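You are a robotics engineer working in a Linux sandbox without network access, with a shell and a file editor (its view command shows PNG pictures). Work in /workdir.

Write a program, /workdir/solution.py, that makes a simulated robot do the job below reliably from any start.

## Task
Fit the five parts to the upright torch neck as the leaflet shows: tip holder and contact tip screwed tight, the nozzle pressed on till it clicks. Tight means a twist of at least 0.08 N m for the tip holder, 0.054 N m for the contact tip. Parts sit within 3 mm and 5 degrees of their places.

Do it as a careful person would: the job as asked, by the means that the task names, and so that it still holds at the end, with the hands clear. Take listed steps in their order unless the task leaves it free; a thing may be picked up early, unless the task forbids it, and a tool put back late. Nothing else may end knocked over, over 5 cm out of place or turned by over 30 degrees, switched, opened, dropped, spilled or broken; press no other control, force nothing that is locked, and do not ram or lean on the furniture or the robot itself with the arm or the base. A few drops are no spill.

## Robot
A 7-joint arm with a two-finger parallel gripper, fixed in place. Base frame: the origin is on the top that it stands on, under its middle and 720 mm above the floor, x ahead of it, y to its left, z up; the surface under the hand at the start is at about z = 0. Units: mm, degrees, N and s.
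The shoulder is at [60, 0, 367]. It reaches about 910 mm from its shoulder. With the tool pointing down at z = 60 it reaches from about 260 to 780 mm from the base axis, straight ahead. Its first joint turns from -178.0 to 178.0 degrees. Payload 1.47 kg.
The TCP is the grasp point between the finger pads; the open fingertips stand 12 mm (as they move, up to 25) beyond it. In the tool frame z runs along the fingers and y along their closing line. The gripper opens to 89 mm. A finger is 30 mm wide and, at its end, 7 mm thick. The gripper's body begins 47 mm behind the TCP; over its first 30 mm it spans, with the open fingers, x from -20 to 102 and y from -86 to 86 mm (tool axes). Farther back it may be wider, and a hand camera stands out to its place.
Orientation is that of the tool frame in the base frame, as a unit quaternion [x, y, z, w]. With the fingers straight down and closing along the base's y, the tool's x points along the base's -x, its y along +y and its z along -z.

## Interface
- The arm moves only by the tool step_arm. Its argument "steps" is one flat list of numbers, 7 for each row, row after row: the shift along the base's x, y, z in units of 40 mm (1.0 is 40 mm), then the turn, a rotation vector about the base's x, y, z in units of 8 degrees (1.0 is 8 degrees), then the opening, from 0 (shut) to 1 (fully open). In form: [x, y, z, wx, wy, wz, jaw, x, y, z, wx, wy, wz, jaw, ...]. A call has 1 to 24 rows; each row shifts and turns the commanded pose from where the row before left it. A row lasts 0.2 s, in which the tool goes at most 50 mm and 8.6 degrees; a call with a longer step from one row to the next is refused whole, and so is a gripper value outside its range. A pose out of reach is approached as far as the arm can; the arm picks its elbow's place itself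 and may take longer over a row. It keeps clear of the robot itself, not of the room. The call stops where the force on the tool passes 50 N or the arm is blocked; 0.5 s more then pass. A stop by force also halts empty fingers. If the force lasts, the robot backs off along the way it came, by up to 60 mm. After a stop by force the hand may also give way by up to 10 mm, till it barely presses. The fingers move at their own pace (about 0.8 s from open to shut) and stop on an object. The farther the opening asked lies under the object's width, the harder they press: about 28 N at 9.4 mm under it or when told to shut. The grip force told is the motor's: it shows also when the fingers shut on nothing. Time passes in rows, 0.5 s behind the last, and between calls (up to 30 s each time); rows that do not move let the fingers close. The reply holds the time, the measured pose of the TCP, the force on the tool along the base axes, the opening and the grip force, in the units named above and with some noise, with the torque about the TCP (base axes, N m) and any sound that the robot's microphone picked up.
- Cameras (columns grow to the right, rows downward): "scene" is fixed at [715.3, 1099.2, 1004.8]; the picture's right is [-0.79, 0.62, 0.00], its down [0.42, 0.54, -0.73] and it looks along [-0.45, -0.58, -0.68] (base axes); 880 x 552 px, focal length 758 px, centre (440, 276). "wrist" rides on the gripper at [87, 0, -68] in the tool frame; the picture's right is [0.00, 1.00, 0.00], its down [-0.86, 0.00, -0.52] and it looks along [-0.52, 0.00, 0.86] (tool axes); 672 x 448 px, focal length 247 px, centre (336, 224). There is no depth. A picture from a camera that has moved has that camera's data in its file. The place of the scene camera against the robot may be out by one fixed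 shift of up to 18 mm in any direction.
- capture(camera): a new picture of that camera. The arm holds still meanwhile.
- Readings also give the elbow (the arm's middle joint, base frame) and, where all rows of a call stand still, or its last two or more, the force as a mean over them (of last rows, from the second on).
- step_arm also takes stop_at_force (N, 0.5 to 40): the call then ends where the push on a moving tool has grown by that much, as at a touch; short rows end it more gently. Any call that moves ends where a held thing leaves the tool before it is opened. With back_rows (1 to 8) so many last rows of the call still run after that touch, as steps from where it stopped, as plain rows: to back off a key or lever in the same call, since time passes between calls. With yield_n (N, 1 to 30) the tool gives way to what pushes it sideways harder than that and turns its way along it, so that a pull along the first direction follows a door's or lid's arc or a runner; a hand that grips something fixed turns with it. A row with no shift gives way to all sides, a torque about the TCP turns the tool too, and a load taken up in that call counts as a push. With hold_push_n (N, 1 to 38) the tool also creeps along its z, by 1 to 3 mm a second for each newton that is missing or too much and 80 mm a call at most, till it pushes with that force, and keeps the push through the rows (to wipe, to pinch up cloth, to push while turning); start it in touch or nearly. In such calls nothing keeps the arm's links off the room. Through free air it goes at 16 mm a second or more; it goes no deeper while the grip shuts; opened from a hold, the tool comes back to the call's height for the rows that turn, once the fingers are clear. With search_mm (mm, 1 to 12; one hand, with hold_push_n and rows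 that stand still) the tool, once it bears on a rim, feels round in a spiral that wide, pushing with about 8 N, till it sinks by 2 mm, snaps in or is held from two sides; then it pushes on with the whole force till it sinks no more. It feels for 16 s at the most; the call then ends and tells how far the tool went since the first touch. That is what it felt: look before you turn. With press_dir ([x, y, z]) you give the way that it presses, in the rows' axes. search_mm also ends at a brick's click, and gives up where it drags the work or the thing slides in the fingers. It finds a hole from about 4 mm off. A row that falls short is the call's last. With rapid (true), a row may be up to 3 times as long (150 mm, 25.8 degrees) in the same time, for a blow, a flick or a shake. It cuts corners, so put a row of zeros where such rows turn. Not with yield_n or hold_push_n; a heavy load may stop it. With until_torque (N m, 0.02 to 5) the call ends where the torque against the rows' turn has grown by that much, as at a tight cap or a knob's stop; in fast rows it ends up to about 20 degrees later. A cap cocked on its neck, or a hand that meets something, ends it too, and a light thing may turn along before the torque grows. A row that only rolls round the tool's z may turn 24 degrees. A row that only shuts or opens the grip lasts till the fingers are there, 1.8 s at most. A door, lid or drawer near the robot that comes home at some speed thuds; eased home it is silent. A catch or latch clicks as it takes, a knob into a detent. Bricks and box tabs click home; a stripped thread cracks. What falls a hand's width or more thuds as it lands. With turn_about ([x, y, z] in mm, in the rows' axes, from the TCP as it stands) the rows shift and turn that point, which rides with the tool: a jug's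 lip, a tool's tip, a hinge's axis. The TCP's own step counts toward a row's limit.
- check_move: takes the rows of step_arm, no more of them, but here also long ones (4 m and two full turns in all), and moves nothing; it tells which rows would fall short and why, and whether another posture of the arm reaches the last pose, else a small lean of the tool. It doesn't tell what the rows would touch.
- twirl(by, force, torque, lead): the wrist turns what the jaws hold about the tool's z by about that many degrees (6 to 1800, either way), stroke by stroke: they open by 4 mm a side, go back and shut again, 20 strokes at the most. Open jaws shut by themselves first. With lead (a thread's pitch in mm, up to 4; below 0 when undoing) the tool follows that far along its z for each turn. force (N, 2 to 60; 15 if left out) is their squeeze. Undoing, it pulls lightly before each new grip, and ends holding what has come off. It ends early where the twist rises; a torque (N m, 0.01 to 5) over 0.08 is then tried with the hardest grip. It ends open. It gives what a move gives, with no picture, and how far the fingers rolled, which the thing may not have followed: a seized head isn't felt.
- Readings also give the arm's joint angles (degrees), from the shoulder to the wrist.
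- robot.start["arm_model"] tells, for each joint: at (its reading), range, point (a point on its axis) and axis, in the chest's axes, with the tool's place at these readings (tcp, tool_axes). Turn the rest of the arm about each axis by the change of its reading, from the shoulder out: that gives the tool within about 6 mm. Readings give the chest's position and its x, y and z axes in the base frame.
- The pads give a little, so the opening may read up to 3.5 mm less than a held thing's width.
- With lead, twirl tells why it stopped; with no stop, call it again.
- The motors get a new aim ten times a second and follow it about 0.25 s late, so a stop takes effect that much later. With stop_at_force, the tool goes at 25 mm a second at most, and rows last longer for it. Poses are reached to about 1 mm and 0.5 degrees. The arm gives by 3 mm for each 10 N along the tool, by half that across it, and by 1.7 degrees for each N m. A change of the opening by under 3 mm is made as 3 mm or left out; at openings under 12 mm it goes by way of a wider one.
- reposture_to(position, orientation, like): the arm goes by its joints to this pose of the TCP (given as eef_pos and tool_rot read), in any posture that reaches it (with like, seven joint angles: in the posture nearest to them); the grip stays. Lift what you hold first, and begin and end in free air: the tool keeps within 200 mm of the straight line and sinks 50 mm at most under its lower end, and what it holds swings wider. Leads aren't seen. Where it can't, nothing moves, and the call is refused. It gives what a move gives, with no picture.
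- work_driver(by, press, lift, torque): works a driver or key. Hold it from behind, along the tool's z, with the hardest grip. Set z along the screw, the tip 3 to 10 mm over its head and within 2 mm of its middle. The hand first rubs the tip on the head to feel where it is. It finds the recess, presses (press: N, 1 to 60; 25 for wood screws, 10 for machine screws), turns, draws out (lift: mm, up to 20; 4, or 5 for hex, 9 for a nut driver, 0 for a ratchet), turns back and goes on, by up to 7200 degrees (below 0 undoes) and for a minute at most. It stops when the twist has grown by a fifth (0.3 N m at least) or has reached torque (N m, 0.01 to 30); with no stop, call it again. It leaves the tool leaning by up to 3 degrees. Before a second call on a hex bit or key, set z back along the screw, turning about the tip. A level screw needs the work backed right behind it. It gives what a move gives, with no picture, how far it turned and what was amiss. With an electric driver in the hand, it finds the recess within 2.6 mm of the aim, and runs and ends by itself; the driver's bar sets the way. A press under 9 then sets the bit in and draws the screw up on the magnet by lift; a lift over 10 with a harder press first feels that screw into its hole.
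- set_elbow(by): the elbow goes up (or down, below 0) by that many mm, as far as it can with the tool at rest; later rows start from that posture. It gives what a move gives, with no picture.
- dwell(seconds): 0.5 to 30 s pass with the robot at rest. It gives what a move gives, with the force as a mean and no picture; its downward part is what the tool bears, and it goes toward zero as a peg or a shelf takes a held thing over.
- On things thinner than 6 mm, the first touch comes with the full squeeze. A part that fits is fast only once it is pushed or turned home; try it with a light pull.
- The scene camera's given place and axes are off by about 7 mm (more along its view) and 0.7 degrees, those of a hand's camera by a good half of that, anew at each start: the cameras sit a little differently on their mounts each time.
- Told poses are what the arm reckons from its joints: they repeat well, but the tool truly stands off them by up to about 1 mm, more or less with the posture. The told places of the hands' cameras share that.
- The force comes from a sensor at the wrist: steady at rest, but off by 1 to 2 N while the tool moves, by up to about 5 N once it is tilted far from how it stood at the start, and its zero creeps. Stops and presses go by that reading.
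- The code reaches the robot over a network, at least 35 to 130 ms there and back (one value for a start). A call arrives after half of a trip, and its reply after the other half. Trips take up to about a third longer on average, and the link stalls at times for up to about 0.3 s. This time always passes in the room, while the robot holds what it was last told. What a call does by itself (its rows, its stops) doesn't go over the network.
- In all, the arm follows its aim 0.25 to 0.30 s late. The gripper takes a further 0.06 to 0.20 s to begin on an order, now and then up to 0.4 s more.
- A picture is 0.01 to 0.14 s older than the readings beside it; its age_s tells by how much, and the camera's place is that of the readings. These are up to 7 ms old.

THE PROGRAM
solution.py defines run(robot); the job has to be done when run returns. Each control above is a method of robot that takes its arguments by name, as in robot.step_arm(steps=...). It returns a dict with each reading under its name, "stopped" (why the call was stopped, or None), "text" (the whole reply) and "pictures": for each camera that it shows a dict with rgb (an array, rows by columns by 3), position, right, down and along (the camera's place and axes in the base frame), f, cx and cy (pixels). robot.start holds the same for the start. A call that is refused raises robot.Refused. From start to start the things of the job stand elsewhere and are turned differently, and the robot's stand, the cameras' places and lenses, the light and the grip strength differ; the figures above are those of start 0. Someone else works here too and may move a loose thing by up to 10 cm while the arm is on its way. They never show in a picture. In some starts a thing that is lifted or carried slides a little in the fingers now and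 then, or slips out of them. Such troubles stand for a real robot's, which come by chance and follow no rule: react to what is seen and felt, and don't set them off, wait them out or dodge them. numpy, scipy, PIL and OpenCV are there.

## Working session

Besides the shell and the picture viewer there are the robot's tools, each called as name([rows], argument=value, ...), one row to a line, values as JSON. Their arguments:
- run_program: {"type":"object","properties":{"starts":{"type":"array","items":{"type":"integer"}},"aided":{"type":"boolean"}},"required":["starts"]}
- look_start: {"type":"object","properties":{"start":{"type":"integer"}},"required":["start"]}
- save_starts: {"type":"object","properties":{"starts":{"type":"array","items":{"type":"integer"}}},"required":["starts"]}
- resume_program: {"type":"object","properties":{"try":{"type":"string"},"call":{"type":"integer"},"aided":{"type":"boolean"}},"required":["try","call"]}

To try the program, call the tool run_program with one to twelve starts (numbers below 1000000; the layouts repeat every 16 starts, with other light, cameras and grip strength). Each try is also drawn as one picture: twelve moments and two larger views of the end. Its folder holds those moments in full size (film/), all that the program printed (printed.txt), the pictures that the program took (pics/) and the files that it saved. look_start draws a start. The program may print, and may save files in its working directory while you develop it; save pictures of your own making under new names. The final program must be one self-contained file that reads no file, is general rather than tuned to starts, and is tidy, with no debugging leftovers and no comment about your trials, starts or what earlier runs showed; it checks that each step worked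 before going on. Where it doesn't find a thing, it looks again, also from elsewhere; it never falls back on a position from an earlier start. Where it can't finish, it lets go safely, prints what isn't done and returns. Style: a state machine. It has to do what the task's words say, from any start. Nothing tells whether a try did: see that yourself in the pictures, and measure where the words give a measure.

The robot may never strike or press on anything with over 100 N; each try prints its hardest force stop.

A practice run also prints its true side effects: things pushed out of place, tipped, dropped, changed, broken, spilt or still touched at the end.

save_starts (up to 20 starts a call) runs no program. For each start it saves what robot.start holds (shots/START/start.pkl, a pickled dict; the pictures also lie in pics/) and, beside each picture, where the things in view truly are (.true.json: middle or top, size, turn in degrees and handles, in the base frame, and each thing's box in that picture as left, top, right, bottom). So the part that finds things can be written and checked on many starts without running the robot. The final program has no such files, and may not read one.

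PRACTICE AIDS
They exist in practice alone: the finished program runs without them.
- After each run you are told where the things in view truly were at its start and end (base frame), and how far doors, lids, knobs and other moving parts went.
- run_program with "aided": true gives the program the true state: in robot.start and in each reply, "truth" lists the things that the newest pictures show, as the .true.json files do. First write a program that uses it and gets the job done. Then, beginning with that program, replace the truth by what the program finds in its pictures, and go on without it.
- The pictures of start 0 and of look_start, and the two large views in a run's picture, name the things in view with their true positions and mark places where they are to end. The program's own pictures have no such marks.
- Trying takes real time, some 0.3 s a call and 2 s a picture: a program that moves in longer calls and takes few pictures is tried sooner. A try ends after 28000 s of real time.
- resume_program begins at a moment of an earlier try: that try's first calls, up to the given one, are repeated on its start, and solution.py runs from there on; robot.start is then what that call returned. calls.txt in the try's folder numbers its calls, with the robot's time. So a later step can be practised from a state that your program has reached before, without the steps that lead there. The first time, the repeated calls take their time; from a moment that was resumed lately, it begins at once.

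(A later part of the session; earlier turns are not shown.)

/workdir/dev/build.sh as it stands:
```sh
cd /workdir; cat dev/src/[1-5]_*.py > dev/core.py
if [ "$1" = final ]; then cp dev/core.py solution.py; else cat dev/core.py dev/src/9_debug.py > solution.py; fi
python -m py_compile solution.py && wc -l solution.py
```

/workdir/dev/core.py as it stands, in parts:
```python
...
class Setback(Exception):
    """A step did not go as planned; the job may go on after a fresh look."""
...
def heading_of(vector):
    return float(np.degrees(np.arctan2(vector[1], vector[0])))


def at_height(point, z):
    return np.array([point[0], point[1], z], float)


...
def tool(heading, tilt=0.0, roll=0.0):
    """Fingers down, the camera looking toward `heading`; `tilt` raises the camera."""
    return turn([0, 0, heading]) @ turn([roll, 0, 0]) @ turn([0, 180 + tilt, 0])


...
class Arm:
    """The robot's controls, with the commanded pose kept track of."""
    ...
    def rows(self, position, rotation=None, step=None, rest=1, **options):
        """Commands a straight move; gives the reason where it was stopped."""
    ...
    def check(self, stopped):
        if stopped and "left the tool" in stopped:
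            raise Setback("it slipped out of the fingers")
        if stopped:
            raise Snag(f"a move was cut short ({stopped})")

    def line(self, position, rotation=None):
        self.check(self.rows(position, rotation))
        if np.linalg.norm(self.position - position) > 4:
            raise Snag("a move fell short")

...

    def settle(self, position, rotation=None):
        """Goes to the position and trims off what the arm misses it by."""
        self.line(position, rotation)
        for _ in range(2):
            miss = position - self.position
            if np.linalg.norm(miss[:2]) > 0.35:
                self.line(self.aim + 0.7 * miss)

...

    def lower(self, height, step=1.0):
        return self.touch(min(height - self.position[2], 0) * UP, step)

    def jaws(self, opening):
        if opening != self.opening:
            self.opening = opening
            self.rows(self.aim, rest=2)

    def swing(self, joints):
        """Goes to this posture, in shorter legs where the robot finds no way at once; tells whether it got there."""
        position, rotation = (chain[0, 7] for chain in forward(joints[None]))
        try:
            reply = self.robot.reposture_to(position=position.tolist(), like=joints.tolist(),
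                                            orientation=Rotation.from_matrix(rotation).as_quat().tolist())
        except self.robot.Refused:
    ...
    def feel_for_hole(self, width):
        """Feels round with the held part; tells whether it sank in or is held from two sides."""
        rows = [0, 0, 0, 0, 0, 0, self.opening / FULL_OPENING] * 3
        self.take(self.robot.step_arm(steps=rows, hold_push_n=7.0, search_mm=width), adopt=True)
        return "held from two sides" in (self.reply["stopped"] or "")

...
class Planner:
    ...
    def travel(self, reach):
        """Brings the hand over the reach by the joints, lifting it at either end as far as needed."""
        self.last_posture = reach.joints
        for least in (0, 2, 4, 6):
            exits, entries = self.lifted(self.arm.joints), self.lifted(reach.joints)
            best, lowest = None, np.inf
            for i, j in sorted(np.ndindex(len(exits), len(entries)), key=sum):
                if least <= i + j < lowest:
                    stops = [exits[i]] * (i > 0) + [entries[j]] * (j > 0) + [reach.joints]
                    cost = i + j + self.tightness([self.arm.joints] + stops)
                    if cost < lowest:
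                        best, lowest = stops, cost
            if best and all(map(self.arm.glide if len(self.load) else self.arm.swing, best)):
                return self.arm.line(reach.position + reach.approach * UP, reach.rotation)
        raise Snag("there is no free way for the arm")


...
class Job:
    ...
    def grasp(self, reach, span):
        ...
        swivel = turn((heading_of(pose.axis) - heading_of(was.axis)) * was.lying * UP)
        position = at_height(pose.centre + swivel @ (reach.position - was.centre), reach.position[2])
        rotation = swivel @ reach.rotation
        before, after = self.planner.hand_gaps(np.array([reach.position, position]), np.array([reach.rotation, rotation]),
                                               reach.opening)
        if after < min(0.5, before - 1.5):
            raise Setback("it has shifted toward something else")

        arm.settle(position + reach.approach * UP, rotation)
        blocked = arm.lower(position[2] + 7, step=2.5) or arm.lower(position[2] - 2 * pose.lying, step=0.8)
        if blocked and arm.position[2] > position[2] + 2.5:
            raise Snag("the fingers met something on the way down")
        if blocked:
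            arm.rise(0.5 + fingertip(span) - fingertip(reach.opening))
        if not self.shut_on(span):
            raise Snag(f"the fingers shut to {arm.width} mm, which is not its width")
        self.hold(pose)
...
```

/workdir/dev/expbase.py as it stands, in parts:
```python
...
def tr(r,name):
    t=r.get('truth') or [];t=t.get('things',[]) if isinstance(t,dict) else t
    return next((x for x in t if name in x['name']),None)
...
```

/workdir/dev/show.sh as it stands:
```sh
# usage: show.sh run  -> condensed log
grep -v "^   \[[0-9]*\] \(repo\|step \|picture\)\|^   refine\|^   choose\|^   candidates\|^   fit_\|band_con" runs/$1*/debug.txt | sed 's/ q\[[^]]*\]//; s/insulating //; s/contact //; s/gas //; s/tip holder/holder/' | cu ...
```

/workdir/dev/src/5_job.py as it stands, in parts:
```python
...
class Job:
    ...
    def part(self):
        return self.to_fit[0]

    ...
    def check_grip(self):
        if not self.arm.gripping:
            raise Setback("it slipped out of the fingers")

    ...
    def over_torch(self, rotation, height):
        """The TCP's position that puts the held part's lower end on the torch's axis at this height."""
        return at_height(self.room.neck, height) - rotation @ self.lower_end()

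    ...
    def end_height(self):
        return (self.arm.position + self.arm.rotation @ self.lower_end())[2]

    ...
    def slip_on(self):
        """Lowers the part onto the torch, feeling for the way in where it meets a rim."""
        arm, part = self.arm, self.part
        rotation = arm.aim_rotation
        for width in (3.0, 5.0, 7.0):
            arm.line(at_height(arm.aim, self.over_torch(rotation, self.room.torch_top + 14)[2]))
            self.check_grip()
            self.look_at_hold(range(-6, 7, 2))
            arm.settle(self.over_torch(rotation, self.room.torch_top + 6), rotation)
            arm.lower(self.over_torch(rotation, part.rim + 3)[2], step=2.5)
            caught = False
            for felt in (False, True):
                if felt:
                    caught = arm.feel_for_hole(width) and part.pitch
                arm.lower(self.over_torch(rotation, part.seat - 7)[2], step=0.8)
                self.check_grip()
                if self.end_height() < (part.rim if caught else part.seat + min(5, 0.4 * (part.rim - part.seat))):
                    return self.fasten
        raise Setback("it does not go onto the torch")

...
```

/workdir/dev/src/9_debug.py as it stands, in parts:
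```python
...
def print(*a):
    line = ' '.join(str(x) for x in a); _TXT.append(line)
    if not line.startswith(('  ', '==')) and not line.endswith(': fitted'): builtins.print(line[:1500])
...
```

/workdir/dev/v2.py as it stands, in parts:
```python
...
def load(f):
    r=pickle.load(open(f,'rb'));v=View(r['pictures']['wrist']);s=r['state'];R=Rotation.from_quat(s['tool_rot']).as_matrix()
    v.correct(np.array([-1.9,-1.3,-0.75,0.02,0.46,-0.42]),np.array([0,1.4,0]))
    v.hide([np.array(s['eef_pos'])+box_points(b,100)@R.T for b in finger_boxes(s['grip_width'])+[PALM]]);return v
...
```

```bash
cd /workdir; ls runs | tail -30; ls runs/020_start6 | head -20; sh dev/show.sh 020_start6 170 | tail -90
```

```text
002_start9
003_start0
004_start0
005_start0
006_start0
007_start0
008_start0
009_start0
010_start0
011_start0
012_start0
013_start0
014_start0
015_start0
016_start0
017_start1
017_start2
017_start3
017_start4
017_start5
017_start6
017_start7
017_start8
018_start2
019_start2
020_start1
020_start6
calls.txt
debug.txt
film
film.png
log.pkl
pics
printed.txt
solution.py
== inspect diffuser held None truth ([362.0, -380.0, 10.0], 0)
   identify (0.95 P([ 362.33 -378.22   10.  ] az0.0 el90.0) 1.00) 0.1s
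   identify (0.95 P([ 362.16 -378.04   10.  ] az0.0 el90.0) 1.00) 0.1s
== take diffuser held None truth ([362.0, -380.0, 10.0], 0)
   [187] stepG t354.0 [362.3,-377.6,34.9] F[0.3,-0.5,0.7] w40.0    
   [188] stepG t356.4 [362.6,-377.6,28.4] F[-0.2,-0.4,0.6] w40.0    
== carry_to_torch diffuser held P([-0.04  0.   18.3 ] az0.0 el-90.0) truth ([362.0, -379.0, 55.0], 0)
== slip_on diffuser held P([-0.04  0.   18.3 ] az0.0 el-90.0) truth ([415.0, -270.0, 163.0], 0)
   measure_slide P([ 415.24 -269.1   161.85] az166.4 el89.8) 0.0s
   [201] stepG t377.7 [415.6,-269.3,171.4] F[-0.1,-0.6,0.5] w21.9    
   [202] stepG t383.2 [414.9,-269.1,152.1] F[0.1,-0.7,0.7] w21.9    
   [203] stepG t387.7 [415.2,-269.0,139.5] F[0.3,-0.8,0.9] w21.9   TOUCH 
== release diffuser held P([-0.04  0.   19.05] az-0.0 el-90.0) truth ([415.0, -270.0, 121.0], 0)
== next_part diffuser held None truth ([415.0, -270.0, 121.0], 0)
diffuser: fitted
== search tip held None truth ([396.0, -331.0, 8.0], 106)
== inspect tip held None truth ([396.0, -331.0, 8.0], 106)
   identify (0.98 P([ 396.   -328.97    5.9 ] az-146.5 el0.0) 0.40) 0.2s
   identify (0.95 P([ 395.93 -330.27    8.51] az-153.5 el-15.6) 2.31) 0.4s
== take tip held None truth ([396.0, -331.0, 8.0], 106)
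   [235] stepG t433.3 [390.9,-332.7,35.7] F[-0.1,-0.4,0.5] w18.9    
   [236] stepG t435.9 [390.9,-332.8,29.2] F[-0.1,-0.3,0.4] w18.9   TOUCH 
== move_aside tip held P([ 0.45 -0.   21.18] az-0.0 el0.7) truth ([396.0, -331.0, 59.0], 106)
   [243] stepG t450.6 [399.6,-424.4,34.3] F[0.3,-0.1,0.3] w12.1    
   [244] stepG t454.5 [399.9,-424.6,27.4] F[0.3,-0.5,0.4] w12.1   TOUCH 
== inspect tip held None truth ([399.0, -426.0, 6.0], 90)
   identify (0.92 P([ 399.93 -425.08    5.9 ] az-63.6 el0.0) 1.93) 0.1s
   identify (0.93 P([ 399.81 -425.14    5.9 ] az-63.5 el0.0) 2.58) 0.2s
== take tip held None truth ([399.0, -426.0, 6.0], 90)
   [259] stepG t475.9 [403.0,-431.2,36.1] F[-0.1,-0.1,0.3] w29.9    
   [260] stepG t478.7 [402.9,-431.1,27.4] F[-0.3,-0.2,0.4] w29.9    
== roll_over tip held P([ 0.51  0.   22.43] az0.0 el-17.9) truth ([400.0, -426.0, 51.0], 90)
   [270] stepG t502.2 [541.1,-320.0,29.9] F[0.0,-1.4,0.4] w12.1    
   [271] stepG t505.1 [541.1,-320.1,25.1] F[0.2,-1.7,0.8] w12.1   TOUCH 
== inspect tip held None truth ([540.0, -344.0, 17.0], 0)
   identify (0.85 P([ 540.03 -342.48   16.5 ] az0.0 el90.0) 2.48) 0.1s
   identify (0.85 P([ 539.96 -342.52   16.5 ] az0.0 el90.0) 1.80) 0.1s
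== take tip held None truth ([540.0, -344.0, 17.0], 0)
   [287] stepG t528.9 [540.2,-342.2,41.6] F[-0.2,0.1,0.5] w29.9    
   [288] stepG t531.4 [539.9,-342.1,35.4] F[0.0,-0.1,0.5] w29.9    
== carry_to_torch tip held P([ 0.5  0.  18.8] az-180.0 el-90.0) truth ([540.0, -344.0, 61.0], 0)
== slip_on tip held P([ 0.5  0.  18.8] az-180.0 el-90.0) truth ([415.0, -270.0, 168.0], 0)
   measure_slide P([ 415.44 -269.52  168.63] az157.0 el89.9) 0.1s
   [300] stepG t548.6 [415.2,-269.5,177.6] F[-0.2,0.0,0.4] w12.1    
   [301] stepG t550.9 [415.3,-269.6,172.6] F[0.0,-0.6,0.9] w12.1   TOUCH 
== screw tip held P([ 0.5   0.   19.17] az-180.0 el-90.0) truth ([415.0, -271.0, 153.0], 0)
   [302] twir t558.6 [415.0,-269.3,172.1] F[-0.3,-0.3,0.8] w18.9  {'by': 150, 'force': 20, 'torque': 0.085, 'lead': 1.25}  ['fingers rolled: 150.0', 'strokes: 2']
   [304] twir t635.4 [414.9,-269.6,167.8] F[-0.2,0.3,0.4] w18.9  {'by': 1440, 'force': 20, 'torque': 0.085, 'lead': 1.25}  ['fingers rolled: 935.0', 'strokes: 8', 'stoppe
   [309] stepG t646.3 [415.7,-269.2,188.6] F[-0.1,0.1,0.4] w0.0    
   [310] stepG t647.5 [415.5,-269.1,188.5] F[-0.2,0.1,0.9] w0.0   TOUCH 
== next_part tip held None truth ([415.0, -271.0, 149.0], 0)
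tip: fitted
== search nozzle held None truth ([278.0, -279.0, 14.0], 90)
== inspect nozzle held None truth ([278.0, -279.0, 14.0], 90)
   identify (0.95 P([ 277.97 -277.53   14.  ] az-93.9 el0.0) 3.03) 0.2s
   identify (0.92 P([ 278.04 -277.34   14.  ] az-93.7 el0.0) 6.14) 0.3s
== take nozzle held None truth ([278.0, -279.0, 14.0], 90)
   [338] stepG t688.7 [278.7,-275.1,36.1] F[-0.3,0.2,0.2] w45.6    
   [339] stepG t691.8 [278.1,-275.0,28.1] F[-0.2,0.3,0.2] w45.6    
== roll_over nozzle held P([ 5.15 -0.   12.63] az-0.0 el-17.8) truth ([278.0, -278.0, 59.0], 90)
   [351] stepG t719.9 [554.7,-346.8,43.6] F[0.0,0.2,-2.2] w27.5    
   [352] stepG t724.7 [554.7,-347.4,33.0] F[0.4,0.2,-0.5] w27.5   TOUCH 
== inspect nozzle held None truth ([567.0, -343.0, 36.0], 0)
   identify (1.00 P([ 567.04 -340.51   36.  ] az0.0 el90.0) 8.21) 0.1s
   identify (0.99 P([ 567.11 -340.73   36.  ] az0.0 el90.0) 7.98) 0.3s
== take nozzle held None truth ([567.0, -343.0, 36.0], 0)
   [368] stepG t750.0 [567.8,-341.6,51.7] F[0.2,0.3,0.9] w46.1    
   [369] stepG t750.8 [568.0,-341.5,49.7] F[0.4,0.1,0.7] w46.1    
   [370] stepG t753.5 [567.5,-341.4,41.8] F[0.4,0.6,0.9] w46.1    
== carry_to_torch nozzle held P([ 0.23 -0.    5.9 ] az180.0 el-89.9) truth ([567.0, -343.0, 105.0], 0)
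== slip_on nozzle held P([ 0.23 -0.    5.9 ] az180.0 el-89.9) truth ([415.0, -270.0, 215.0], 0)
   measure_slide P([ 415.48 -269.82  214.81] az-83.4 el89.9) 0.0s
   [383] stepG t775.2 [414.2,-269.7,175.8] F[0.6,0.4,-0.3] w28.1    
   [384] stepG t777.2 [415.0,-269.7,173.4] F[0.4,-0.2,0.9] w28.1   TOUCH 
   [386] stepG t787.1 [414.1,-268.0,167.6] F[0.3,0.1,1.0] w28.1   TOUCH 
   measure_slide P([ 414.46 -268.02  216.53] az77.3 el89.3) 0.0s
   [391] stepG t793.8 [414.8,-269.0,195.8] F[0.2,0.0,-0.4] w28.1   TOUCH 
   [392] stepG t798.9 [414.7,-269.0,180.2] F[0.3,0.2,-0.5] w28.1   TOUCH 
   [394] stepG t813.4 [413.7,-269.8,160.2] F[0.4,0.4,1.0] w27.5   TOUCH 
   measure_slide P([ 414.17 -269.32  215.43] az-169.2 el89.1) 0.1s
   [400] stepG t822.6 [415.2,-268.5,176.3] F[0.1,-0.2,-0.1] w27.5    
   [401] stepG t824.5 [415.4,-268.8,173.7] F[0.0,0.0,0.7] w27.5   TOUCH 
   [403] stepG t832.7 [416.0,-271.0,147.3] F[0.4,-0.2,0.9] w27.5   TOUCH 
== press nozzle held P([0.23 0.   6.57] az180.0 el-89.9) truth ([416.0, -272.0, 141.0], 3)
   [408] stepG t843.1 [415.2,-269.6,200.8] F[0.0,0.0,1.7] w0.0   TOUCH 
== next_part nozzle held None truth ([415.0, -271.0, 133.0], 1)
nozzle: fitted
== finish  held None truth None
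All five parts are fitted.
  END [ 415.34 -269.39    0.  ] [-1.54  2.17 -1.21  0.33 -0.24 -0.09] [ 0.42  1.92 -0.  ] cpu 27 left []
```

View /workdir/start0/pics/000_scene.png

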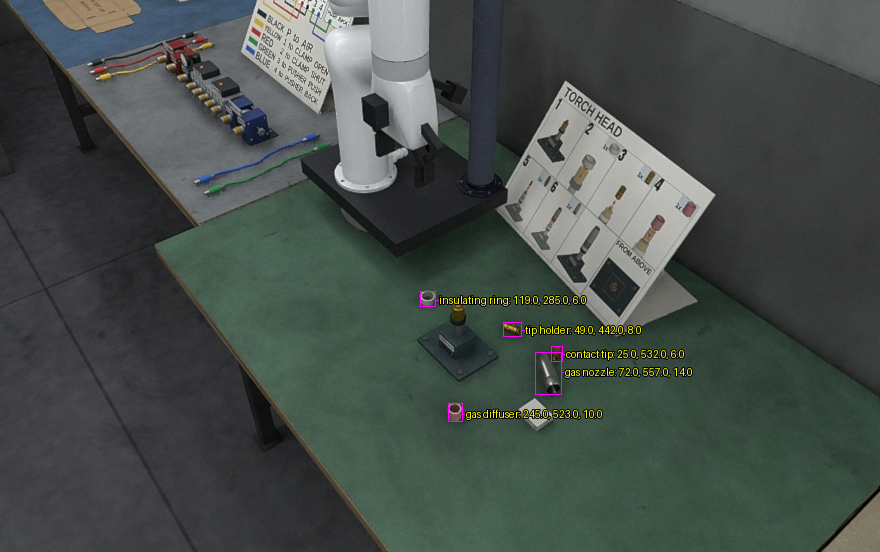

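```bash
cd /workdir; grep -A75 "== slip_on gas nozzle" runs/020_start6/debug.txt | grep -v refine | sed 's/ q\[[^]]*\]//' | cut -c1-260; python - <<'E'
import pickle
L=pickle.load(open('/workdir/runs/020_start6/log.pkl','rb'))
for k in (385,391,393,402): print(k,L[k][2]['text'],'\n')
E
```

```text
== slip_on gas nozzle held P([ 0.23 -0.    5.9 ] az180.0 el-89.9) truth ([415.0, -270.0, 215.0], 0)
   [378] step t768.0 [415.3,-269.7,221.5] F[0.5,0.4,-0.3] w28.1    
   [379] picture 63
   measure_slide P([ 415.48 -269.82  214.81] az-83.4 el89.9) 0.0s
   [380] step t769.2 [415.4,-269.7,213.8] F[0.7,0.4,-0.2] w28.1    
   [381] step t770.3 [415.7,-268.7,214.7] F[0.4,0.4,-0.5] w28.1    
   [382] step t771.3 [414.5,-269.5,214.4] F[0.0,0.3,-0.5] w28.1    
   [383] stepG t775.2 [414.2,-269.7,175.8] F[0.6,0.4,-0.3] w28.1    
   [384] stepG t777.2 [415.0,-269.7,173.4] F[0.4,-0.2,0.9] w28.1   TOUCH 
   [385] step t785.6 [414.0,-267.8,167.7] F[0.2,0.2,1.3] w28.1  {'hold_push_n': 7.0, 'search_mm': 3.0}  ['the tool went since the first touch: [-1.0, 2.1, -5.4]', 'stopped in row 3: it sank and bears again, or is held from two sides; ']
   [386] stepG t787.1 [414.1,-268.0,167.6] F[0.3,0.1,1.0] w28.1   TOUCH 
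   [387] step t788.9 [414.3,-267.8,222.8] F[0.1,-0.1,-0.6] w28.1    
   [388] picture 64
   measure_slide P([ 414.46 -268.02  216.53] az77.3 el89.3) 0.0s
   [389] step t790.1 [415.5,-269.2,214.6] F[0.5,-0.1,-0.5] w28.1    
   [390] step t791.2 [415.4,-269.1,214.1] F[0.4,-0.1,-0.6] w28.1    
   [391] stepG t793.8 [414.8,-269.0,195.8] F[0.2,0.0,-0.4] w28.1   TOUCH 
   [392] stepG t798.9 [414.7,-269.0,180.2] F[0.3,0.2,-0.5] w28.1   TOUCH 
   [393] step t812.0 [413.6,-269.6,160.3] F[0.4,0.0,1.4] w27.5  {'hold_push_n': 7.0, 'search_mm': 5.0}  ['the tool went since the first touch: [-1.8, 0.1, -8.4]', 'stopped in row 3: it sank and bears again, or is held from two sides; ']
   [394] stepG t813.4 [413.7,-269.8,160.2] F[0.4,0.4,1.0] w27.5   TOUCH 
   [395] step t815.4 [413.9,-269.2,222.0] F[0.3,0.2,-1.0] w27.5    
   [396] picture 65
   measure_slide P([ 414.17 -269.32  215.43] az-169.2 el89.1) 0.1s
   [397] step t816.7 [415.3,-269.6,214.1] F[0.2,0.1,-0.3] w27.5    
   [398] step t817.7 [415.2,-269.7,214.2] F[0.1,0.0,-0.3] w27.5    
   [399] step t818.8 [415.2,-268.5,214.7] F[0.1,0.0,-0.5] w27.5    
   [400] stepG t822.6 [415.2,-268.5,176.3] F[0.1,-0.2,-0.1] w27.5    
   [401] stepG t824.5 [415.4,-268.8,173.7] F[0.0,0.0,0.7] w27.5   TOUCH 
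   [402] step t831.2 [416.0,-271.0,147.3] F[0.4,0.2,1.5] w27.5  {'hold_push_n': 7.0, 'search_mm': 7.0}  ['the tool went since the first touch: [0.4, -2.2, -26.5]', 'stopped in row 3: it sank and bears again, or is held from two sides; ']
   [403] stepG t832.7 [416.0,-271.0,147.3] F[0.4,-0.2,0.9] w27.5   TOUCH 
== press gas nozzle held P([0.23 0.   6.57] az180.0 el-89.9) truth ([416.0, -272.0, 141.0], 3)
   [404] step t834.3 [416.0,-271.0,147.3] F[0.3,-0.1,0.6] w44.0    
   [405] step t835.6 [415.4,-270.7,215.6] F[0.1,-0.3,0.5] w44.0    
   [406] step t836.6 [415.9,-269.8,215.6] F[0.0,0.0,0.5] w44.0    
   [407] step t838.5 [415.8,-269.9,215.5] F[0.1,-0.2,0.5] w0.0    
   [408] stepG t843.1 [415.2,-269.6,200.8] F[0.0,0.0,1.7] w0.0   TOUCH 
   [409] step t844.4 [415.7,-270.2,200.9] F[-0.3,0.0,4.6] w0.0    
   [410] step t845.7 [416.1,-270.1,200.8] F[-1.7,0.7,9.7] w0.0    
   [411] step t846.9 [416.3,-269.0,198.1] F[-1.2,0.5,8.8] w0.0    
   [412] step t848.2 [416.3,-269.5,197.9] F[-1.8,2.3,13.5] w0.0    
   [413] step t849.5 [416.0,-269.6,197.8] F[-1.3,1.5,14.6] w0.0    
   [414] step t850.7 [415.9,-269.7,197.7] F[-1.9,2.1,16.4] w0.0    
   [415] step t852.0 [415.3,-269.8,197.2] F[-1.2,1.9,17.3] w0.0    
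   [416] step t853.2 [415.7,-269.7,197.0] F[-2.7,1.8,20.0] w0.0    
   [417] step t854.5 [415.6,-269.6,196.7] F[-2.0,1.5,21.2] w0.0    
   [418] step t855.7 [415.6,-269.6,196.7] F[-2.9,2.1,23.5] w0.0    
   [419] step t857.0 [415.7,-269.6,196.4] F[-3.7,2.9,25.4] w0.0    
   [420] step t858.3 [415.7,-269.6,196.3] F[-4.7,3.5,28.0] w0.0    
   [421] step t859.4 [414.3,-268.2,192.3] F[-0.3,0.7,2.8] w0.0    ['heard: snap', 'stops so far: 1, the hardest at 50 N', 'stopped in row 3: the force on the tool passed its limit at 50 N (the ']
   [422] step t860.5 [414.2,-268.5,194.4] F[0.1,-0.1,0.8] w0.0    ['stops so far: 1, the hardest at 50 N']
   [423] step t861.5 [415.1,-269.6,213.5] F[0.5,-0.4,0.2] w0.0    ['stops so far: 1, the hardest at 50 N']
== next_part gas nozzle held None truth ([415.0, -271.0, 133.0], 1)
gas nozzle: fitted
== finish  held None truth None
   [424] step t863.0 [415.8,-269.8,300.8] F[0.4,-0.3,0.4] w0.0    ['stops so far: 1, the hardest at 50 N']
385 t: 785.6
eef_pos: [414.0, -267.8, 167.7]
tool_rot: [0.948, -0.317, 0.0, 0.006]
ft_force: [0.2, 0.2, 1.3]
mean force: [-0.37, -0.11, 6.04]
moment: [-0.07, -0.01, 0.03]
grip_width: 28.1
grip_force: 28.1
joint angles: [-31.6, 10.2, -5.2, 134.0, 0.5, 35.7, -0.1]
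elbow: [145.0, -58.0, 646.0]
joints allow a turn about the tool's z of: [180.0, -180.0]
the tool went since the first touch: [-1.0, 2.1, -5.4]
chest position: [-0.1, -0.1, 366.9]
chest axes: [[1.0, 0.0, 0.0], [0.0, 1.0, 0.0], [0.0, 0.0, 1.0]]
stopped in row 3: it sank and bears again, or is held from two sides; the commanded pose is now the measured one 

391 t: 793.8
eef_pos: [414.8, -269.0, 195.8]
tool_rot: [0.948, -0.317, -0.001, 0.002]
ft_force: [0.2, 0.0, -0.4]
moment: [0.0, 0.0, 0.03]
grip_width: 28.1
grip_force: 28.4
joint angles: [-31.3, 6.9, -5.8, 132.4, 0.7, 40.9, -0.6]
elbow: [130.9, -50.0, 651.9]
joints allow a turn about the tool's z of: [180.0, -170.0]
chest position: [-0.1, -0.1, 366.9]
chest axes: [[1.0, 0.0, 0.0], [0.0, 1.0, 0.0], [0.0, 0.0, 1.0]]
stopped in row 10: the force on the tool changed by as much as was asked; the commanded pose now lies on the row's line, as far along as the tool got 

393 t: 812.0
eef_pos: [413.6, -269.6, 160.3]
tool_rot: [0.946, -0.325, 0.006, -0.004]
ft_force: [0.4, 0.0, 1.4]
mean force: [-0.01, -0.59, 5.52]
moment: [-0.02, -0.02, 0.01]
grip_width: 27.5
grip_force: 28.3
joint angles: [-31.6, 11.3, -5.8, 134.2, 3.2, 34.1, -2.0]
elbow: [150.0, -61.0, 643.9]
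joints allow a turn about the tool's z of: [220.0, -180.0]
the tool went since the first touch: [-1.8, 0.1, -8.4]
chest position: [-0.1, -0.1, 366.9]
chest axes: [[1.0, 0.0, 0.0], [0.0, 1.0, 0.0], [0.0, 0.0, 1.0]]
stopped in row 3: it sank and bears again, or is held from two sides; the commanded pose is now the measured one 

402 t: 831.2
eef_pos: [416.0, -271.0, 147.3]
tool_rot: [0.948, -0.317, 0.001, -0.007]
ft_force: [0.4, 0.2, 1.5]
mean force: [-0.26, 0.61, 4.19]
moment: [0.0, -0.01, 0.03]
grip_width: 27.5
grip_force: 27.9
joint angles: [-31.6, 13.8, -5.8, 133.2, 4.0, 33.2, -3.6]
elbow: [160.0, -68.1, 639.1]
joints allow a turn about the tool's z of: [220.0, -180.0]
the tool went since the first touch: [0.4, -2.2, -26.5]
chest position: [-0.1, -0.1, 366.9]
chest axes: [[1.0, 0.0, 0.0], [0.0, 1.0, 0.0], [0.0, 0.0, 1.0]]
stopped in row 3: it sank and bears again, or is held from two sides; the commanded pose is now the measured one 
```

```bash
cd /workdir; for r in runs/017_start* runs/018* runs/019* runs/020_start1; do echo $r; grep -h -A28 "== slip_on gas nozzle" $r/debug.txt $r/printed.txt 2>/dev/null| grep -v "refine\|picture" | sed 's/ q\[[^]]*\]//' | awk '/== (press|recover)/{print; exit}{print}' | cut -c1-220; done
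```

```text
runs/017_start1
runs/017_start2
runs/017_start3
runs/017_start4
runs/017_start5
runs/017_start6
runs/017_start7
runs/017_start8
runs/018_start2
runs/019_start2
runs/020_start1
== slip_on gas nozzle held P([-0.22 -0.    6.3 ] az-180.0 el-89.7) truth ([436.0, 150.0, 217.0], 0)
   [456] step t881.8 [435.9,149.6,223.4] F[0.2,-0.4,-0.3] w27.5    
   measure_slide P([435.71 149.51 216.49] az-175.3 el89.6) 0.0s
   [458] step t882.9 [435.9,149.6,215.5] F[0.4,-0.1,-0.5] w27.5    
   [459] stepG t886.6 [435.6,149.6,177.4] F[0.4,0.1,-0.2] w27.5    
   [460] stepG t892.0 [436.1,149.8,158.1] F[0.5,0.2,0.0] w27.5    
   [461] stepG t895.6 [436.1,150.0,148.5] F[0.7,0.1,-0.5] w27.5   TOUCH 
== press gas nozzle held P([-0.22 -0.    6.91] az180.0 el-89.7) truth ([437.0, 151.0, 142.0], 1)
```

```bash
cd /workdir; ls runs/017_start2; python - <<'E'
import pickle,glob,numpy as np
for d in sorted(glob.glob('/workdir/runs/01[5-9]*'))+sorted(glob.glob('/workdir/runs/020*')):
    try: L=pickle.load(open(d+'/log.pkl','rb'))
    except Exception as e: continue
    print(d)
    for k,(n,a,r) in enumerate(L):
        if n=='step_arm' and isinstance(r,dict) and 26<r['grip_width']<28.6 and 140<r['eef_pos'][2]<200 and ('stop_at_force' in a or 'search_mm' in a):
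            print('  ',k,r['eef_pos'],r['ft_force'],r['grip_width'],'S' if 'search_mm' in a else '',(r['stopped'] or '')[:40], r.get('the tool went since the first touch',''))
E
```

```text
calls.txt
debug.txt
film
film.png
log.pkl
pics
printed.txt
solution.py
/workdir/runs/016_start0
   65 [152.0, 414.8, 140.8] [0.0, 0.0, -0.2] 28.0   
   349 [152.3, 414.3, 176.0] [0.3, 1.0, -1.1] 27.6   
   350 [152.6, 414.5, 156.9] [0.2, 0.6, -1.1] 27.6   
   351 [152.1, 415.1, 148.8] [-0.1, 0.9, -0.3] 27.6  stopped in row 13: the force on the tool 
/workdir/runs/017_start1
/workdir/runs/017_start2
   60 [433.8, 252.7, 140.4] [0.2, 0.7, 0.2] 28.1   
/workdir/runs/017_start3
   59 [483.1, 203.4, 140.6] [0.1, 0.3, 0.0] 28.1   
/workdir/runs/017_start4
   61 [483.5, 202.6, 141.8] [-0.1, -0.3, 0.1] 27.3   
/workdir/runs/017_start5
   59 [415.7, -271.6, 140.4] [0.2, -0.1, 0.1] 27.7   
/workdir/runs/017_start6
   68 [415.3, -269.7, 141.1] [-0.5, 0.2, 0.6] 27.2   
/workdir/runs/017_start7
   80 [202.2, 414.9, 140.8] [-0.1, 0.0, 0.2] 27.9   
/workdir/runs/017_start8
   62 [252.1, 465.5, 141.2] [0.1, 0.1, -0.1] 28.1   
/workdir/runs/020_start1
   65 [436.7, 149.7, 140.6] [0.2, 0.3, 0.5] 27.5   
   459 [435.6, 149.6, 177.4] [0.4, 0.1, -0.2] 27.5   
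   460 [436.1, 149.8, 158.1] [0.5, 0.2, 0.0] 27.5   
   461 [436.1, 150.0, 148.5] [0.7, 0.1, -0.5] 27.5  stopped in row 15: the force on the tool 
/workdir/runs/020_start6
   68 [414.8, -269.2, 141.2] [-0.4, -0.2, 0.3] 27.2   
   383 [414.2, -269.7, 175.8] [0.6, 0.4, -0.3] 28.1   
   384 [415.0, -269.7, 173.4] [0.4, -0.2, 0.9] 28.1  stopped in row 7: the force on the tool  
   385 [414.0, -267.8, 167.7] [0.2, 0.2, 1.3] 28.1 S stopped in row 3: it sank and bears agai [-1.0, 2.1, -5.4]
   386 [414.1, -268.0, 167.6] [0.3, 0.1, 1.0] 28.1  stopped in row 4: the force on the tool  
   391 [414.8, -269.0, 195.8] [0.2, 0.0, -0.4] 28.1  stopped in row 10: the force on the tool 
   392 [414.7, -269.0, 180.2] [0.3, 0.2, -0.5] 28.1  stopped in row 22: the force on the tool 
   393 [413.6, -269.6, 160.3] [0.4, 0.0, 1.4] 27.5 S stopped in row 3: it sank and bears agai [-1.8, 0.1, -8.4]
   394 [413.7, -269.8, 160.2] [0.4, 0.4, 1.0] 27.5  stopped in row 4: the force on the tool  
   400 [415.2, -268.5, 176.3] [0.1, -0.2, -0.1] 27.5   
   401 [415.4, -268.8, 173.7] [0.0, 0.0, 0.7] 27.5  stopped in row 7: the force on the tool  
   402 [416.0, -271.0, 147.3] [0.4, 0.2, 1.5] 27.5 S stopped in row 3: it sank and bears agai [0.4, -2.2, -26.5]
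   403 [416.0, -271.0, 147.3] [0.4, -0.2, 0.9] 27.5  stopped in row 4: the force on the tool  
```

```bash
cd /workdir/dev; cat > miss.py <<'E'
import pickle,glob,sys,numpy as np
np.set_printoptions(precision=1,suppress=True,linewidth=200)
for d in sorted(glob.glob('/workdir/runs/'+sys.argv[1])):
    L=pickle.load(open(d+'/log.pkl','rb'));aim=np.array(L[0][2]['eef_pos']);out=[]
    for k,(n,a,r) in enumerate(L[1:],1):
        if not isinstance(r,dict) or n=='capture':continue
        p=np.array(r['eef_pos'])
        if n=='reposture_to':aim=np.array(a['position'])
        elif n=='step_arm':
            s=np.array(a['steps']).reshape(-1,7);aim=aim+40*s[:,:3].sum(0)
        if r['stopped'] or n=='twirl' or 'search_mm' in a: aim=p;out.append((k,n,None,None));continue
        out.append((k,n,p-aim,(np.linalg.norm(40*s[:,:3].sum(0)),'G' if 'stop_at_force' in a else '') if n=='step_arm' else None))
    if len(sys.argv)>2:
        for o in out:
            if int(sys.argv[2])<=o[0]<=int(sys.argv[3]):print(o)
    M=np.array([o[2] for o in out if o[1]=='step_arm' and o[2] is not None and np.linalg.norm(o[2])<3])
    print(d,len(M),M.mean(0).round(2).tolist(),M.std(0).round(2).tolist(),'lag1',[round(np.corrcoef(M[1:,i],M[:-1,i])[0,1],2) for i in range(3)])
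E
python miss.py '01[67]*'; python miss.py '020*'; python miss.py 020_start6 372 403
```

```text
/workdir/runs/016_start0 190 [-0.02, -0.11, -0.01] [0.32, 0.27, 0.36] lag1 [np.float64(0.33), np.float64(0.32), np.float64(0.17)]
/workdir/runs/017_start1 157 [0.01, 0.0, 0.01] [0.27, 0.25, 0.26] lag1 [np.float64(0.12), np.float64(0.0), np.float64(-0.02)]
/workdir/runs/017_start2 386 [-0.04, 0.01, 0.0] [0.28, 0.35, 0.36] lag1 [np.float64(0.19), np.float64(0.35), np.float64(0.38)]
/workdir/runs/017_start3 278 [0.01, -0.03, 0.03] [0.27, 0.26, 0.35] lag1 [np.float64(0.14), np.float64(0.19), np.float64(0.3)]
/workdir/runs/017_start4 298 [0.01, -0.02, -0.01] [0.26, 0.26, 0.3] lag1 [np.float64(0.21), np.float64(0.19), np.float64(0.07)]
/workdir/runs/017_start5 298 [0.01, 0.02, -0.02] [0.28, 0.31, 0.37] lag1 [np.float64(0.28), np.float64(0.3), np.float64(0.46)]
/workdir/runs/017_start6 268 [0.01, 0.02, -0.03] [0.27, 0.28, 0.34] lag1 [np.float64(0.13), np.float64(0.22), np.float64(0.38)]
/workdir/runs/017_start7 325 [-0.03, -0.02, -0.04] [0.29, 0.25, 0.33] lag1 [np.float64(0.14), np.float64(0.04), np.float64(0.16)]
/workdir/runs/017_start8 391 [0.0, 0.04, 0.04] [0.28, 0.29, 0.37] lag1 [np.float64(0.29), np.float64(0.18), np.float64(0.25)]
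/workdir/runs/020_start1 283 [-0.02, -0.04, 0.08] [0.31, 0.31, 0.49] lag1 [np.float64(0.26), np.float64(0.34), np.float64(0.55)]
/workdir/runs/020_start6 250 [-0.03, 0.03, -0.17] [0.27, 0.31, 0.43] lag1 [np.float64(0.26), np.float64(0.37), np.float64(0.43)]
(372, 'step_arm', array([ 0.1,  0.2, -0.7]), (np.float64(70.0), ''))
(373, 'step_arm', array([-0.6,  0.4, -1. ]), (np.float64(119.80075453103336), ''))
(374, 'step_arm', array([-0.3,  0.3, -0.7]), (np.float64(120.03481682629581), ''))
(375, 'step_arm', array([ 0.4, -0.2, -0.2]), (np.float64(39.991219108377564), ''))
(376, 'step_arm', array([ 0.2, -0.4, -0.2]), (np.float64(8.526512829121202e-14), ''))
(377, 'step_arm', array([ 0.1, -0.4, -0.4]), (np.float64(15.0), ''))
(378, 'step_arm', array([ 0.2, -0.5, -0.2]), (np.float64(0.0), ''))
(380, 'step_arm', array([ 0.3, -0.5, -0.7]), (np.float64(7.207158674192789), ''))
(381, 'step_arm', array([ 0.8,  0.2, -0.3]), (np.float64(0.6192262053565714), ''))
(382, 'step_arm', array([-0. , -0.2, -0.4]), (np.float64(0.5660975325460488), ''))
(383, 'step_arm', array([-0.3, -0.4, -1.3]), (np.float64(37.707719627014825), 'G'))
(384, 'step_arm', None, None)
(385, 'step_arm', None, None)
(386, 'step_arm', None, None)
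(387, 'step_arm', array([0.2, 0.2, 0.3]), (np.float64(54.8922803729852), ''))
(389, 'step_arm', array([0.4, 0. , 0.5]), (np.float64(8.569360114038009), ''))
(390, 'step_arm', array([0.5, 0.1, 0.4]), (np.float64(0.4555512797417247), ''))
(391, 'step_arm', None, None)
(392, 'step_arm', None, None)
(393, 'step_arm', None, None)
(394, 'step_arm', None, None)
(395, 'step_arm', array([ 0.2,  0.6, -0.1]), (np.float64(61.87234677812194), ''))
(397, 'step_arm', array([ 0.2, -0.4, -0.3]), (np.float64(7.84900680248207), ''))
(398, 'step_arm', array([ 0.2, -0.7, -0.4]), (np.float64(0.34801241616569845), ''))
(399, 'step_arm', array([0.3, 0.1, 0. ]), (np.float64(0.35795007892457875), ''))
(400, 'step_arm', array([ 0.3,  0.1, -0.3]), (np.float64(38.12539372410763), 'G'))
(401, 'step_arm', None, None)
(402, 'step_arm', None, None)
(403, 'step_arm', None, None)
/workdir/runs/020_start6 250 [-0.03, 0.03, -0.17] [0.27, 0.31, 0.43] lag1 [np.float64(0.26), np.float64(0.37), np.float64(0.43)]
```

```bash
cd /workdir/dev; cat expbase.py; sed -n 378,386p ../runs/020_start6/calls.txt | cut -c1-200; tail -5 ../runs/019_start2/solution.py
```

```text
np.set_printoptions(precision=1,suppress=True,linewidth=200)
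def tr(r,name):
    t=r.get('truth') or [];t=t.get('things',[]) if isinstance(t,dict) else t
    return next((x for x in t if name in x['name']),None)
def rep(arm,name,tag=''):
    r=arm.reply;t=tr(r,name)
    print(tag,r['t'],arm.position,'w',r['grip_width'],r['grip_force'],'Fz',r['ft_force'][2],t and (t['centre'],t['yaw'],t['tilt'],((np.array(t['centre'])-arm.position)@arm.rotation).round(1).tolist()),(r['stopped'] or '')[:45],[l for l in r['text'].split('\n') if 'heard' in l])
378 768.0 s step_arm
379 768.1 s capture
380 769.2 s step_arm
381 770.3 s step_arm
382 771.3 s step_arm
383 775.2 s step_arm
384 777.2 s step_arm
385 785.6 s step_arm
386 787.1 s step_arm
    arm.jaws(12.5);rep(arm,'holder')
    for k in range(10):
        s=arm.rows(arm.aim+8*UP,step=4,rest=0);rep(arm,'holder')
        if s:break
    for k in range(3):arm.rows(arm.aim);rep(arm,'holder')
```

```bash
cd /workdir/dev; python - <<'E'
import re
p='src/4_arm.py';s=open(p).read()
a=s.index('    def settle(');b=s.index('    def jaws(')
s=s[:a]+'''    def lower(self, height, step=1.0):
        """Goes down to this height; tells whether something was met. Only a touch that repeats counts."""
        while self.position[2] > height:
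            start = self.position[2]
            stopped = self.rows(at_height(self.aim, height), step=step, rest=0, stop_at_force=3.0)
            if not stopped:
                break
            if "as much as was asked" not in stopped:
                self.check(stopped)
            if start - self.position[2] < 1.5:
                return True
        return False

'''+s[b:]
open(p,'w').write(s)
p='src/5_job.py';s=open(p).read()
s=s.replace('arm.settle(','arm.line(')
open(p,'w').write(s)
E
sh build.sh; cat core.py expbase.py > ../solution.py; cat >> ../solution.py <<'E'
def run(robot):
    arm=Arm(robot);arm.opening=0.0;R=tool(round(heading_of(-arm.rotation[:,0])));neck=np.array([415.1,-269.2,0])
    print(R-arm.rotation)
    def show(tag):
        r=arm.reply;t=tr(r,'nozzle');print(f"  {tag} {arm.position-neck} end {arm.position[2]-42.3:.1f} F{r['ft_force']} M{r['moment']} w{r['grip_width']}",r.get('the tool went since the first touch',''),(r['stopped'] or '')[18:50])
    for off in ((0,0),(0.7,0),(-0.7,0),(0,0.7),(0,-0.7),(1.5,0),(-1.5,0),(0,1.5),(0,-1.5),(2,2)):
        print('off',off)
        arm.line(at_height(neck,185)+[*off,0],R);arm.line(at_height(neck,177)+[*off,0],R)
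        for k in range(5):
            arm.lower(140,step=0.8);show('lower')
            if arm.position[2]<152:break
            arm.feel_for_hole(3.0);show('feel')
        arm.line(at_height(arm.aim,185))
E
```

```text
1642 solution.py
```

resume_program(try="020_start6", call=378, aided=true)

```text
start 6: the program ran to its end; ended at 933 s after 69 calls; force stops 0; side effects: th nozzle is still touched; picture: runs/021_start6/film.png
truly, at the start (base frame, mm): insulating ring middle [449.0, -168.0, 6.0], turned -41.0 degrees; gas diffuser middle [362.0, -380.0, 10.0], turned 163.0 degrees; tip holder middle [496.0, -336.0, 8.0], turned 23.0 degrees; contact tip middle [396.0, -331.0, 8.0], turned -91.0 degrees; gas nozzle middle [278.0, -279.0, 14.0], turned -94.0 degrees
truly, at the end (base frame, mm): insulating ring middle [415.0, -270.0, 91.0], turned -54.0 degrees; gas diffuser middle [414.0, -271.0, 121.0], turned -178.0 degrees; tip holder middle [415.0, -271.0, 125.0], turned -154.0 degrees; gas nozzle middle [414.0, -271.0, 180.0], turned -144.0 degrees; leaflet middle [182.0, -491.0, 133.0], turned 128.0 degrees
] end 105.4 F[0.4, 0.3, 1.3] M[-0.04, 0.04, 0.01] w28.1 [-0.4, -0.5, -25.7] it sank and bears again, or is h
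  lower [  0.   -0.6 147.7] end 105.4 F[0.5, 0.1, 0.6] M[-0.03, 0.04, 0.02] w28.1  the force on the tool changed by
off (0, -0.7)
  lower [  0.2  -0.8 173.6] end 131.3 F[0.3, 0.1, 0.6] M[0.01, 0.05, 0.03] w27.5  the force on the tool changed by
  feel [ -0.3   2.  167.6] end 125.3 F[-0.2, -0.5, 1.0] M[-0.01, -0.02, 0.03] w27.5 [-0.7, 2.9, -5.9] it sank and bears again, or is h
  lower [ -0.2   1.5 167.5] end 125.2 F[-0.3, -0.2, 1.0] M[-0.03, -0.02, 0.02] w27.5  the force on the tool changed by
  feel [  0.7  -0.7 147.5] end 105.2 F[-0.1, -0.2, 1.3] M[0.05, 0.05, 0.01] w27.5 [0.6, -1.5, -19.8] it sank and bears again, or is h
  lower [  0.7  -0.7 147.5] end 105.2 F[0.2, -0.3, 0.7] M[0.03, 0.03, 0.01] w27.5  the force on the tool changed by
off (1.5, 0)
  lower [  1.2  -0.7 149.1] end 106.8 F[0.0, -1.6, -0.4] M[-0.05, -0.01, 0.03] w27.5  the force on the tool changed by
off (-1.5, 0)
  lower [ -0.7   0.6 173.1] end 130.8 F[-0.2, -0.2, 1.3] M[0.03, -0.01, 0.03] w27.5  the force on the tool changed by
  feel [  2.1  -2.  151.4] end 109.1 F[0.2, -0.5, 1.2] M[0.0, 0.01, 0.03] w27.2 [2.8, -2.5, -21.9] it sank and bears again, or is h
  lower [  2.2  -2.  151.3] end 109.0 F[0.0, -0.4, 1.6] M[0.01, 0.02, 0.03] w27.2  the force on the tool changed by
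off (0, 1.5)
  lower [  0.1   1.6 169.3] end 127.0 F[0.2, -0.2, -0.3] M[0.04, 0.01, 0.02] w27.2  the force on the tool changed by
  feel [  0.   -0.2 147.2] end 104.9 F[1.1, -0.7, 1.4] M[0.03, 0.03, 0.02] w27.2 [0.1, -1.1, -6.0] it sank and bears again, or is h
  lower [  0.   -0.2 147.2] end 104.9 F[0.9, -0.4, 1.1] M[0.04, 0.06, 0.02] w27.2  the force on the tool changed by
off (0, -1.5)
  lower [  0.3  -1.5 157.7] end 115.4 F[0.3, -0.3, 1.2] M[0.07, 0.02, 0.03] w27.2  the force on the tool changed by
  feel [  0.   -0.7 146.4] end 104.1 F[0.7, 0.0, 1.4] M[0.04, 0.06, 0.03] w27.2 [-0.3, 0.5, -11.2] it sank and bears again, or is h
  lower [  0.   -0.7 146.4] end 104.1 F[0.6, 0.0, 1.2] M[0.02, 0.05, 0.01] w27.2  the force on the tool changed by
off (2, 2)
  lower [  2.    1.6 172.3] end 130.0 F[0.1, -0.1, 1.3] M[0.04, 0.02, 0.02] w27.2  the force on the tool changed by
  feel [ -0.5  -1.1 146.1] end 103.8 F[0.2, 0.1, 1.8] M[0.0, 0.03, 0.03] w27.2 [-2.6, -2.9, -26.0] it sank and bears again, or is h
  lower [ -0.5  -1.1 146.1] end 103.8 F[0.3, -0.2, 1.5] M[0.03, 0.01, 0.03] w27.2  the force on the tool changed by
```

```bash
cd /workdir; cut -c1-170 runs/021_start6/printed.txt | head -30
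```

```text
[[-0. -0.  0.]
 [-0.  0. -0.]
 [ 0.  0. -0.]]
off (0, 0)
  lower [  0.2  -0.2 149.6] end 107.3 F[0.6, -0.9, -0.1] M[-0.02, 0.03, 0.02] w28.1  the force on the tool changed by
off (0.7, 0)
  lower [  0.6  -0.4 149.3] end 107.0 F[-0.2, -1.2, 0.8] M[-0.01, 0.05, 0.03] w28.1  the force on the tool changed by
off (-0.7, 0)
  lower [ -0.3   0.2 173.2] end 130.9 F[0.2, -0.1, 1.2] M[-0.03, 0.02, 0.02] w28.1  the force on the tool changed by
  feel [  1.7  -0.7 148.1] end 105.8 F[0.0, -0.7, 1.4] M[-0.02, -0.03, 0.04] w28.1 [1.7, -0.8, -25.1] it sank and bears again, or is h
  lower [  1.3  -0.7 148.2] end 105.9 F[-0.2, 0.1, 1.0] M[-0.02, 0.01, 0.03] w28.1  the force on the tool changed by
off (0, 0.7)
  lower [  0.2   0.5 173.4] end 131.1 F[0.2, 0.6, 0.8] M[-0.08, 0.01, 0.02] w28.1  the force on the tool changed by
  feel [  0.   -0.6 147.7] end 105.4 F[0.4, 0.3, 1.3] M[-0.04, 0.04, 0.01] w28.1 [-0.4, -0.5, -25.7] it sank and bears again, or is h
  lower [  0.   -0.6 147.7] end 105.4 F[0.5, 0.1, 0.6] M[-0.03, 0.04, 0.02] w28.1  the force on the tool changed by
off (0, -0.7)
  lower [  0.2  -0.8 173.6] end 131.3 F[0.3, 0.1, 0.6] M[0.01, 0.05, 0.03] w27.5  the force on the tool changed by
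  feel [ -0.3   2.  167.6] end 125.3 F[-0.2, -0.5, 1.0] M[-0.01, -0.02, 0.03] w27.5 [-0.7, 2.9, -5.9] it sank and bears again, or is h
  lower [ -0.2   1.5 167.5] end 125.2 F[-0.3, -0.2, 1.0] M[-0.03, -0.02, 0.02] w27.5  the force on the tool changed by
  feel [  0.7  -0.7 147.5] end 105.2 F[-0.1, -0.2, 1.3] M[0.05, 0.05, 0.01] w27.5 [0.6, -1.5, -19.8] it sank and bears again, or is h
  lower [  0.7  -0.7 147.5] end 105.2 F[0.2, -0.3, 0.7] M[0.03, 0.03, 0.01] w27.5  the force on the tool changed by
off (1.5, 0)
  lower [  1.2  -0.7 149.1] end 106.8 F[0.0, -1.6, -0.4] M[-0.05, -0.01, 0.03] w27.5  the force on the tool changed by
off (-1.5, 0)
  lower [ -0.7   0.6 173.1] end 130.8 F[-0.2, -0.2, 1.3] M[0.03, -0.01, 0.03] w27.5  the force on the tool changed by
  feel [  2.1  -2.  151.4] end 109.1 F[0.2, -0.5, 1.2] M[0.0, 0.01, 0.03] w27.2 [2.8, -2.5, -21.9] it sank and bears again, or is h
  lower [  2.2  -2.  151.3] end 109.0 F[0.0, -0.4, 1.6] M[0.01, 0.02, 0.03] w27.2  the force on the tool changed by
off (0, 1.5)
  lower [  0.1   1.6 169.3] end 127.0 F[0.2, -0.2, -0.3] M[0.04, 0.01, 0.02] w27.2  the force on the tool changed by
  feel [  0.   -0.2 147.2] end 104.9 F[1.1, -0.7, 1.4] M[0.03, 0.03, 0.02] w27.2 [0.1, -1.1, -6.0] it sank and bears again, or is h
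```

```bash
cd /workdir/dev; python - <<'E'
p='src/5_job.py';s=open(p).read()
a=s.index('            caught = False\n');b=s.index('        raise Setback("it does not go onto the torch")')
s=s[:a]+'''            caught, last_height = False, np.inf
            while True:
                arm.lower(self.over_torch(rotation, part.seat - 7)[2], step=0.8)
                self.check_grip()
                height = self.end_height()
                if height < (part.rim if caught else part.seat + min(5, 0.4 * (part.rim - part.seat))):
                    return self.fasten
                if height > last_height - 1.5:
                    break
                caught, last_height = arm.feel_for_hole(width) and part.pitch, height
'''+s[b:]
open(p,'w').write(s)
E
sh build.sh
```

```text
1644 solution.py
```

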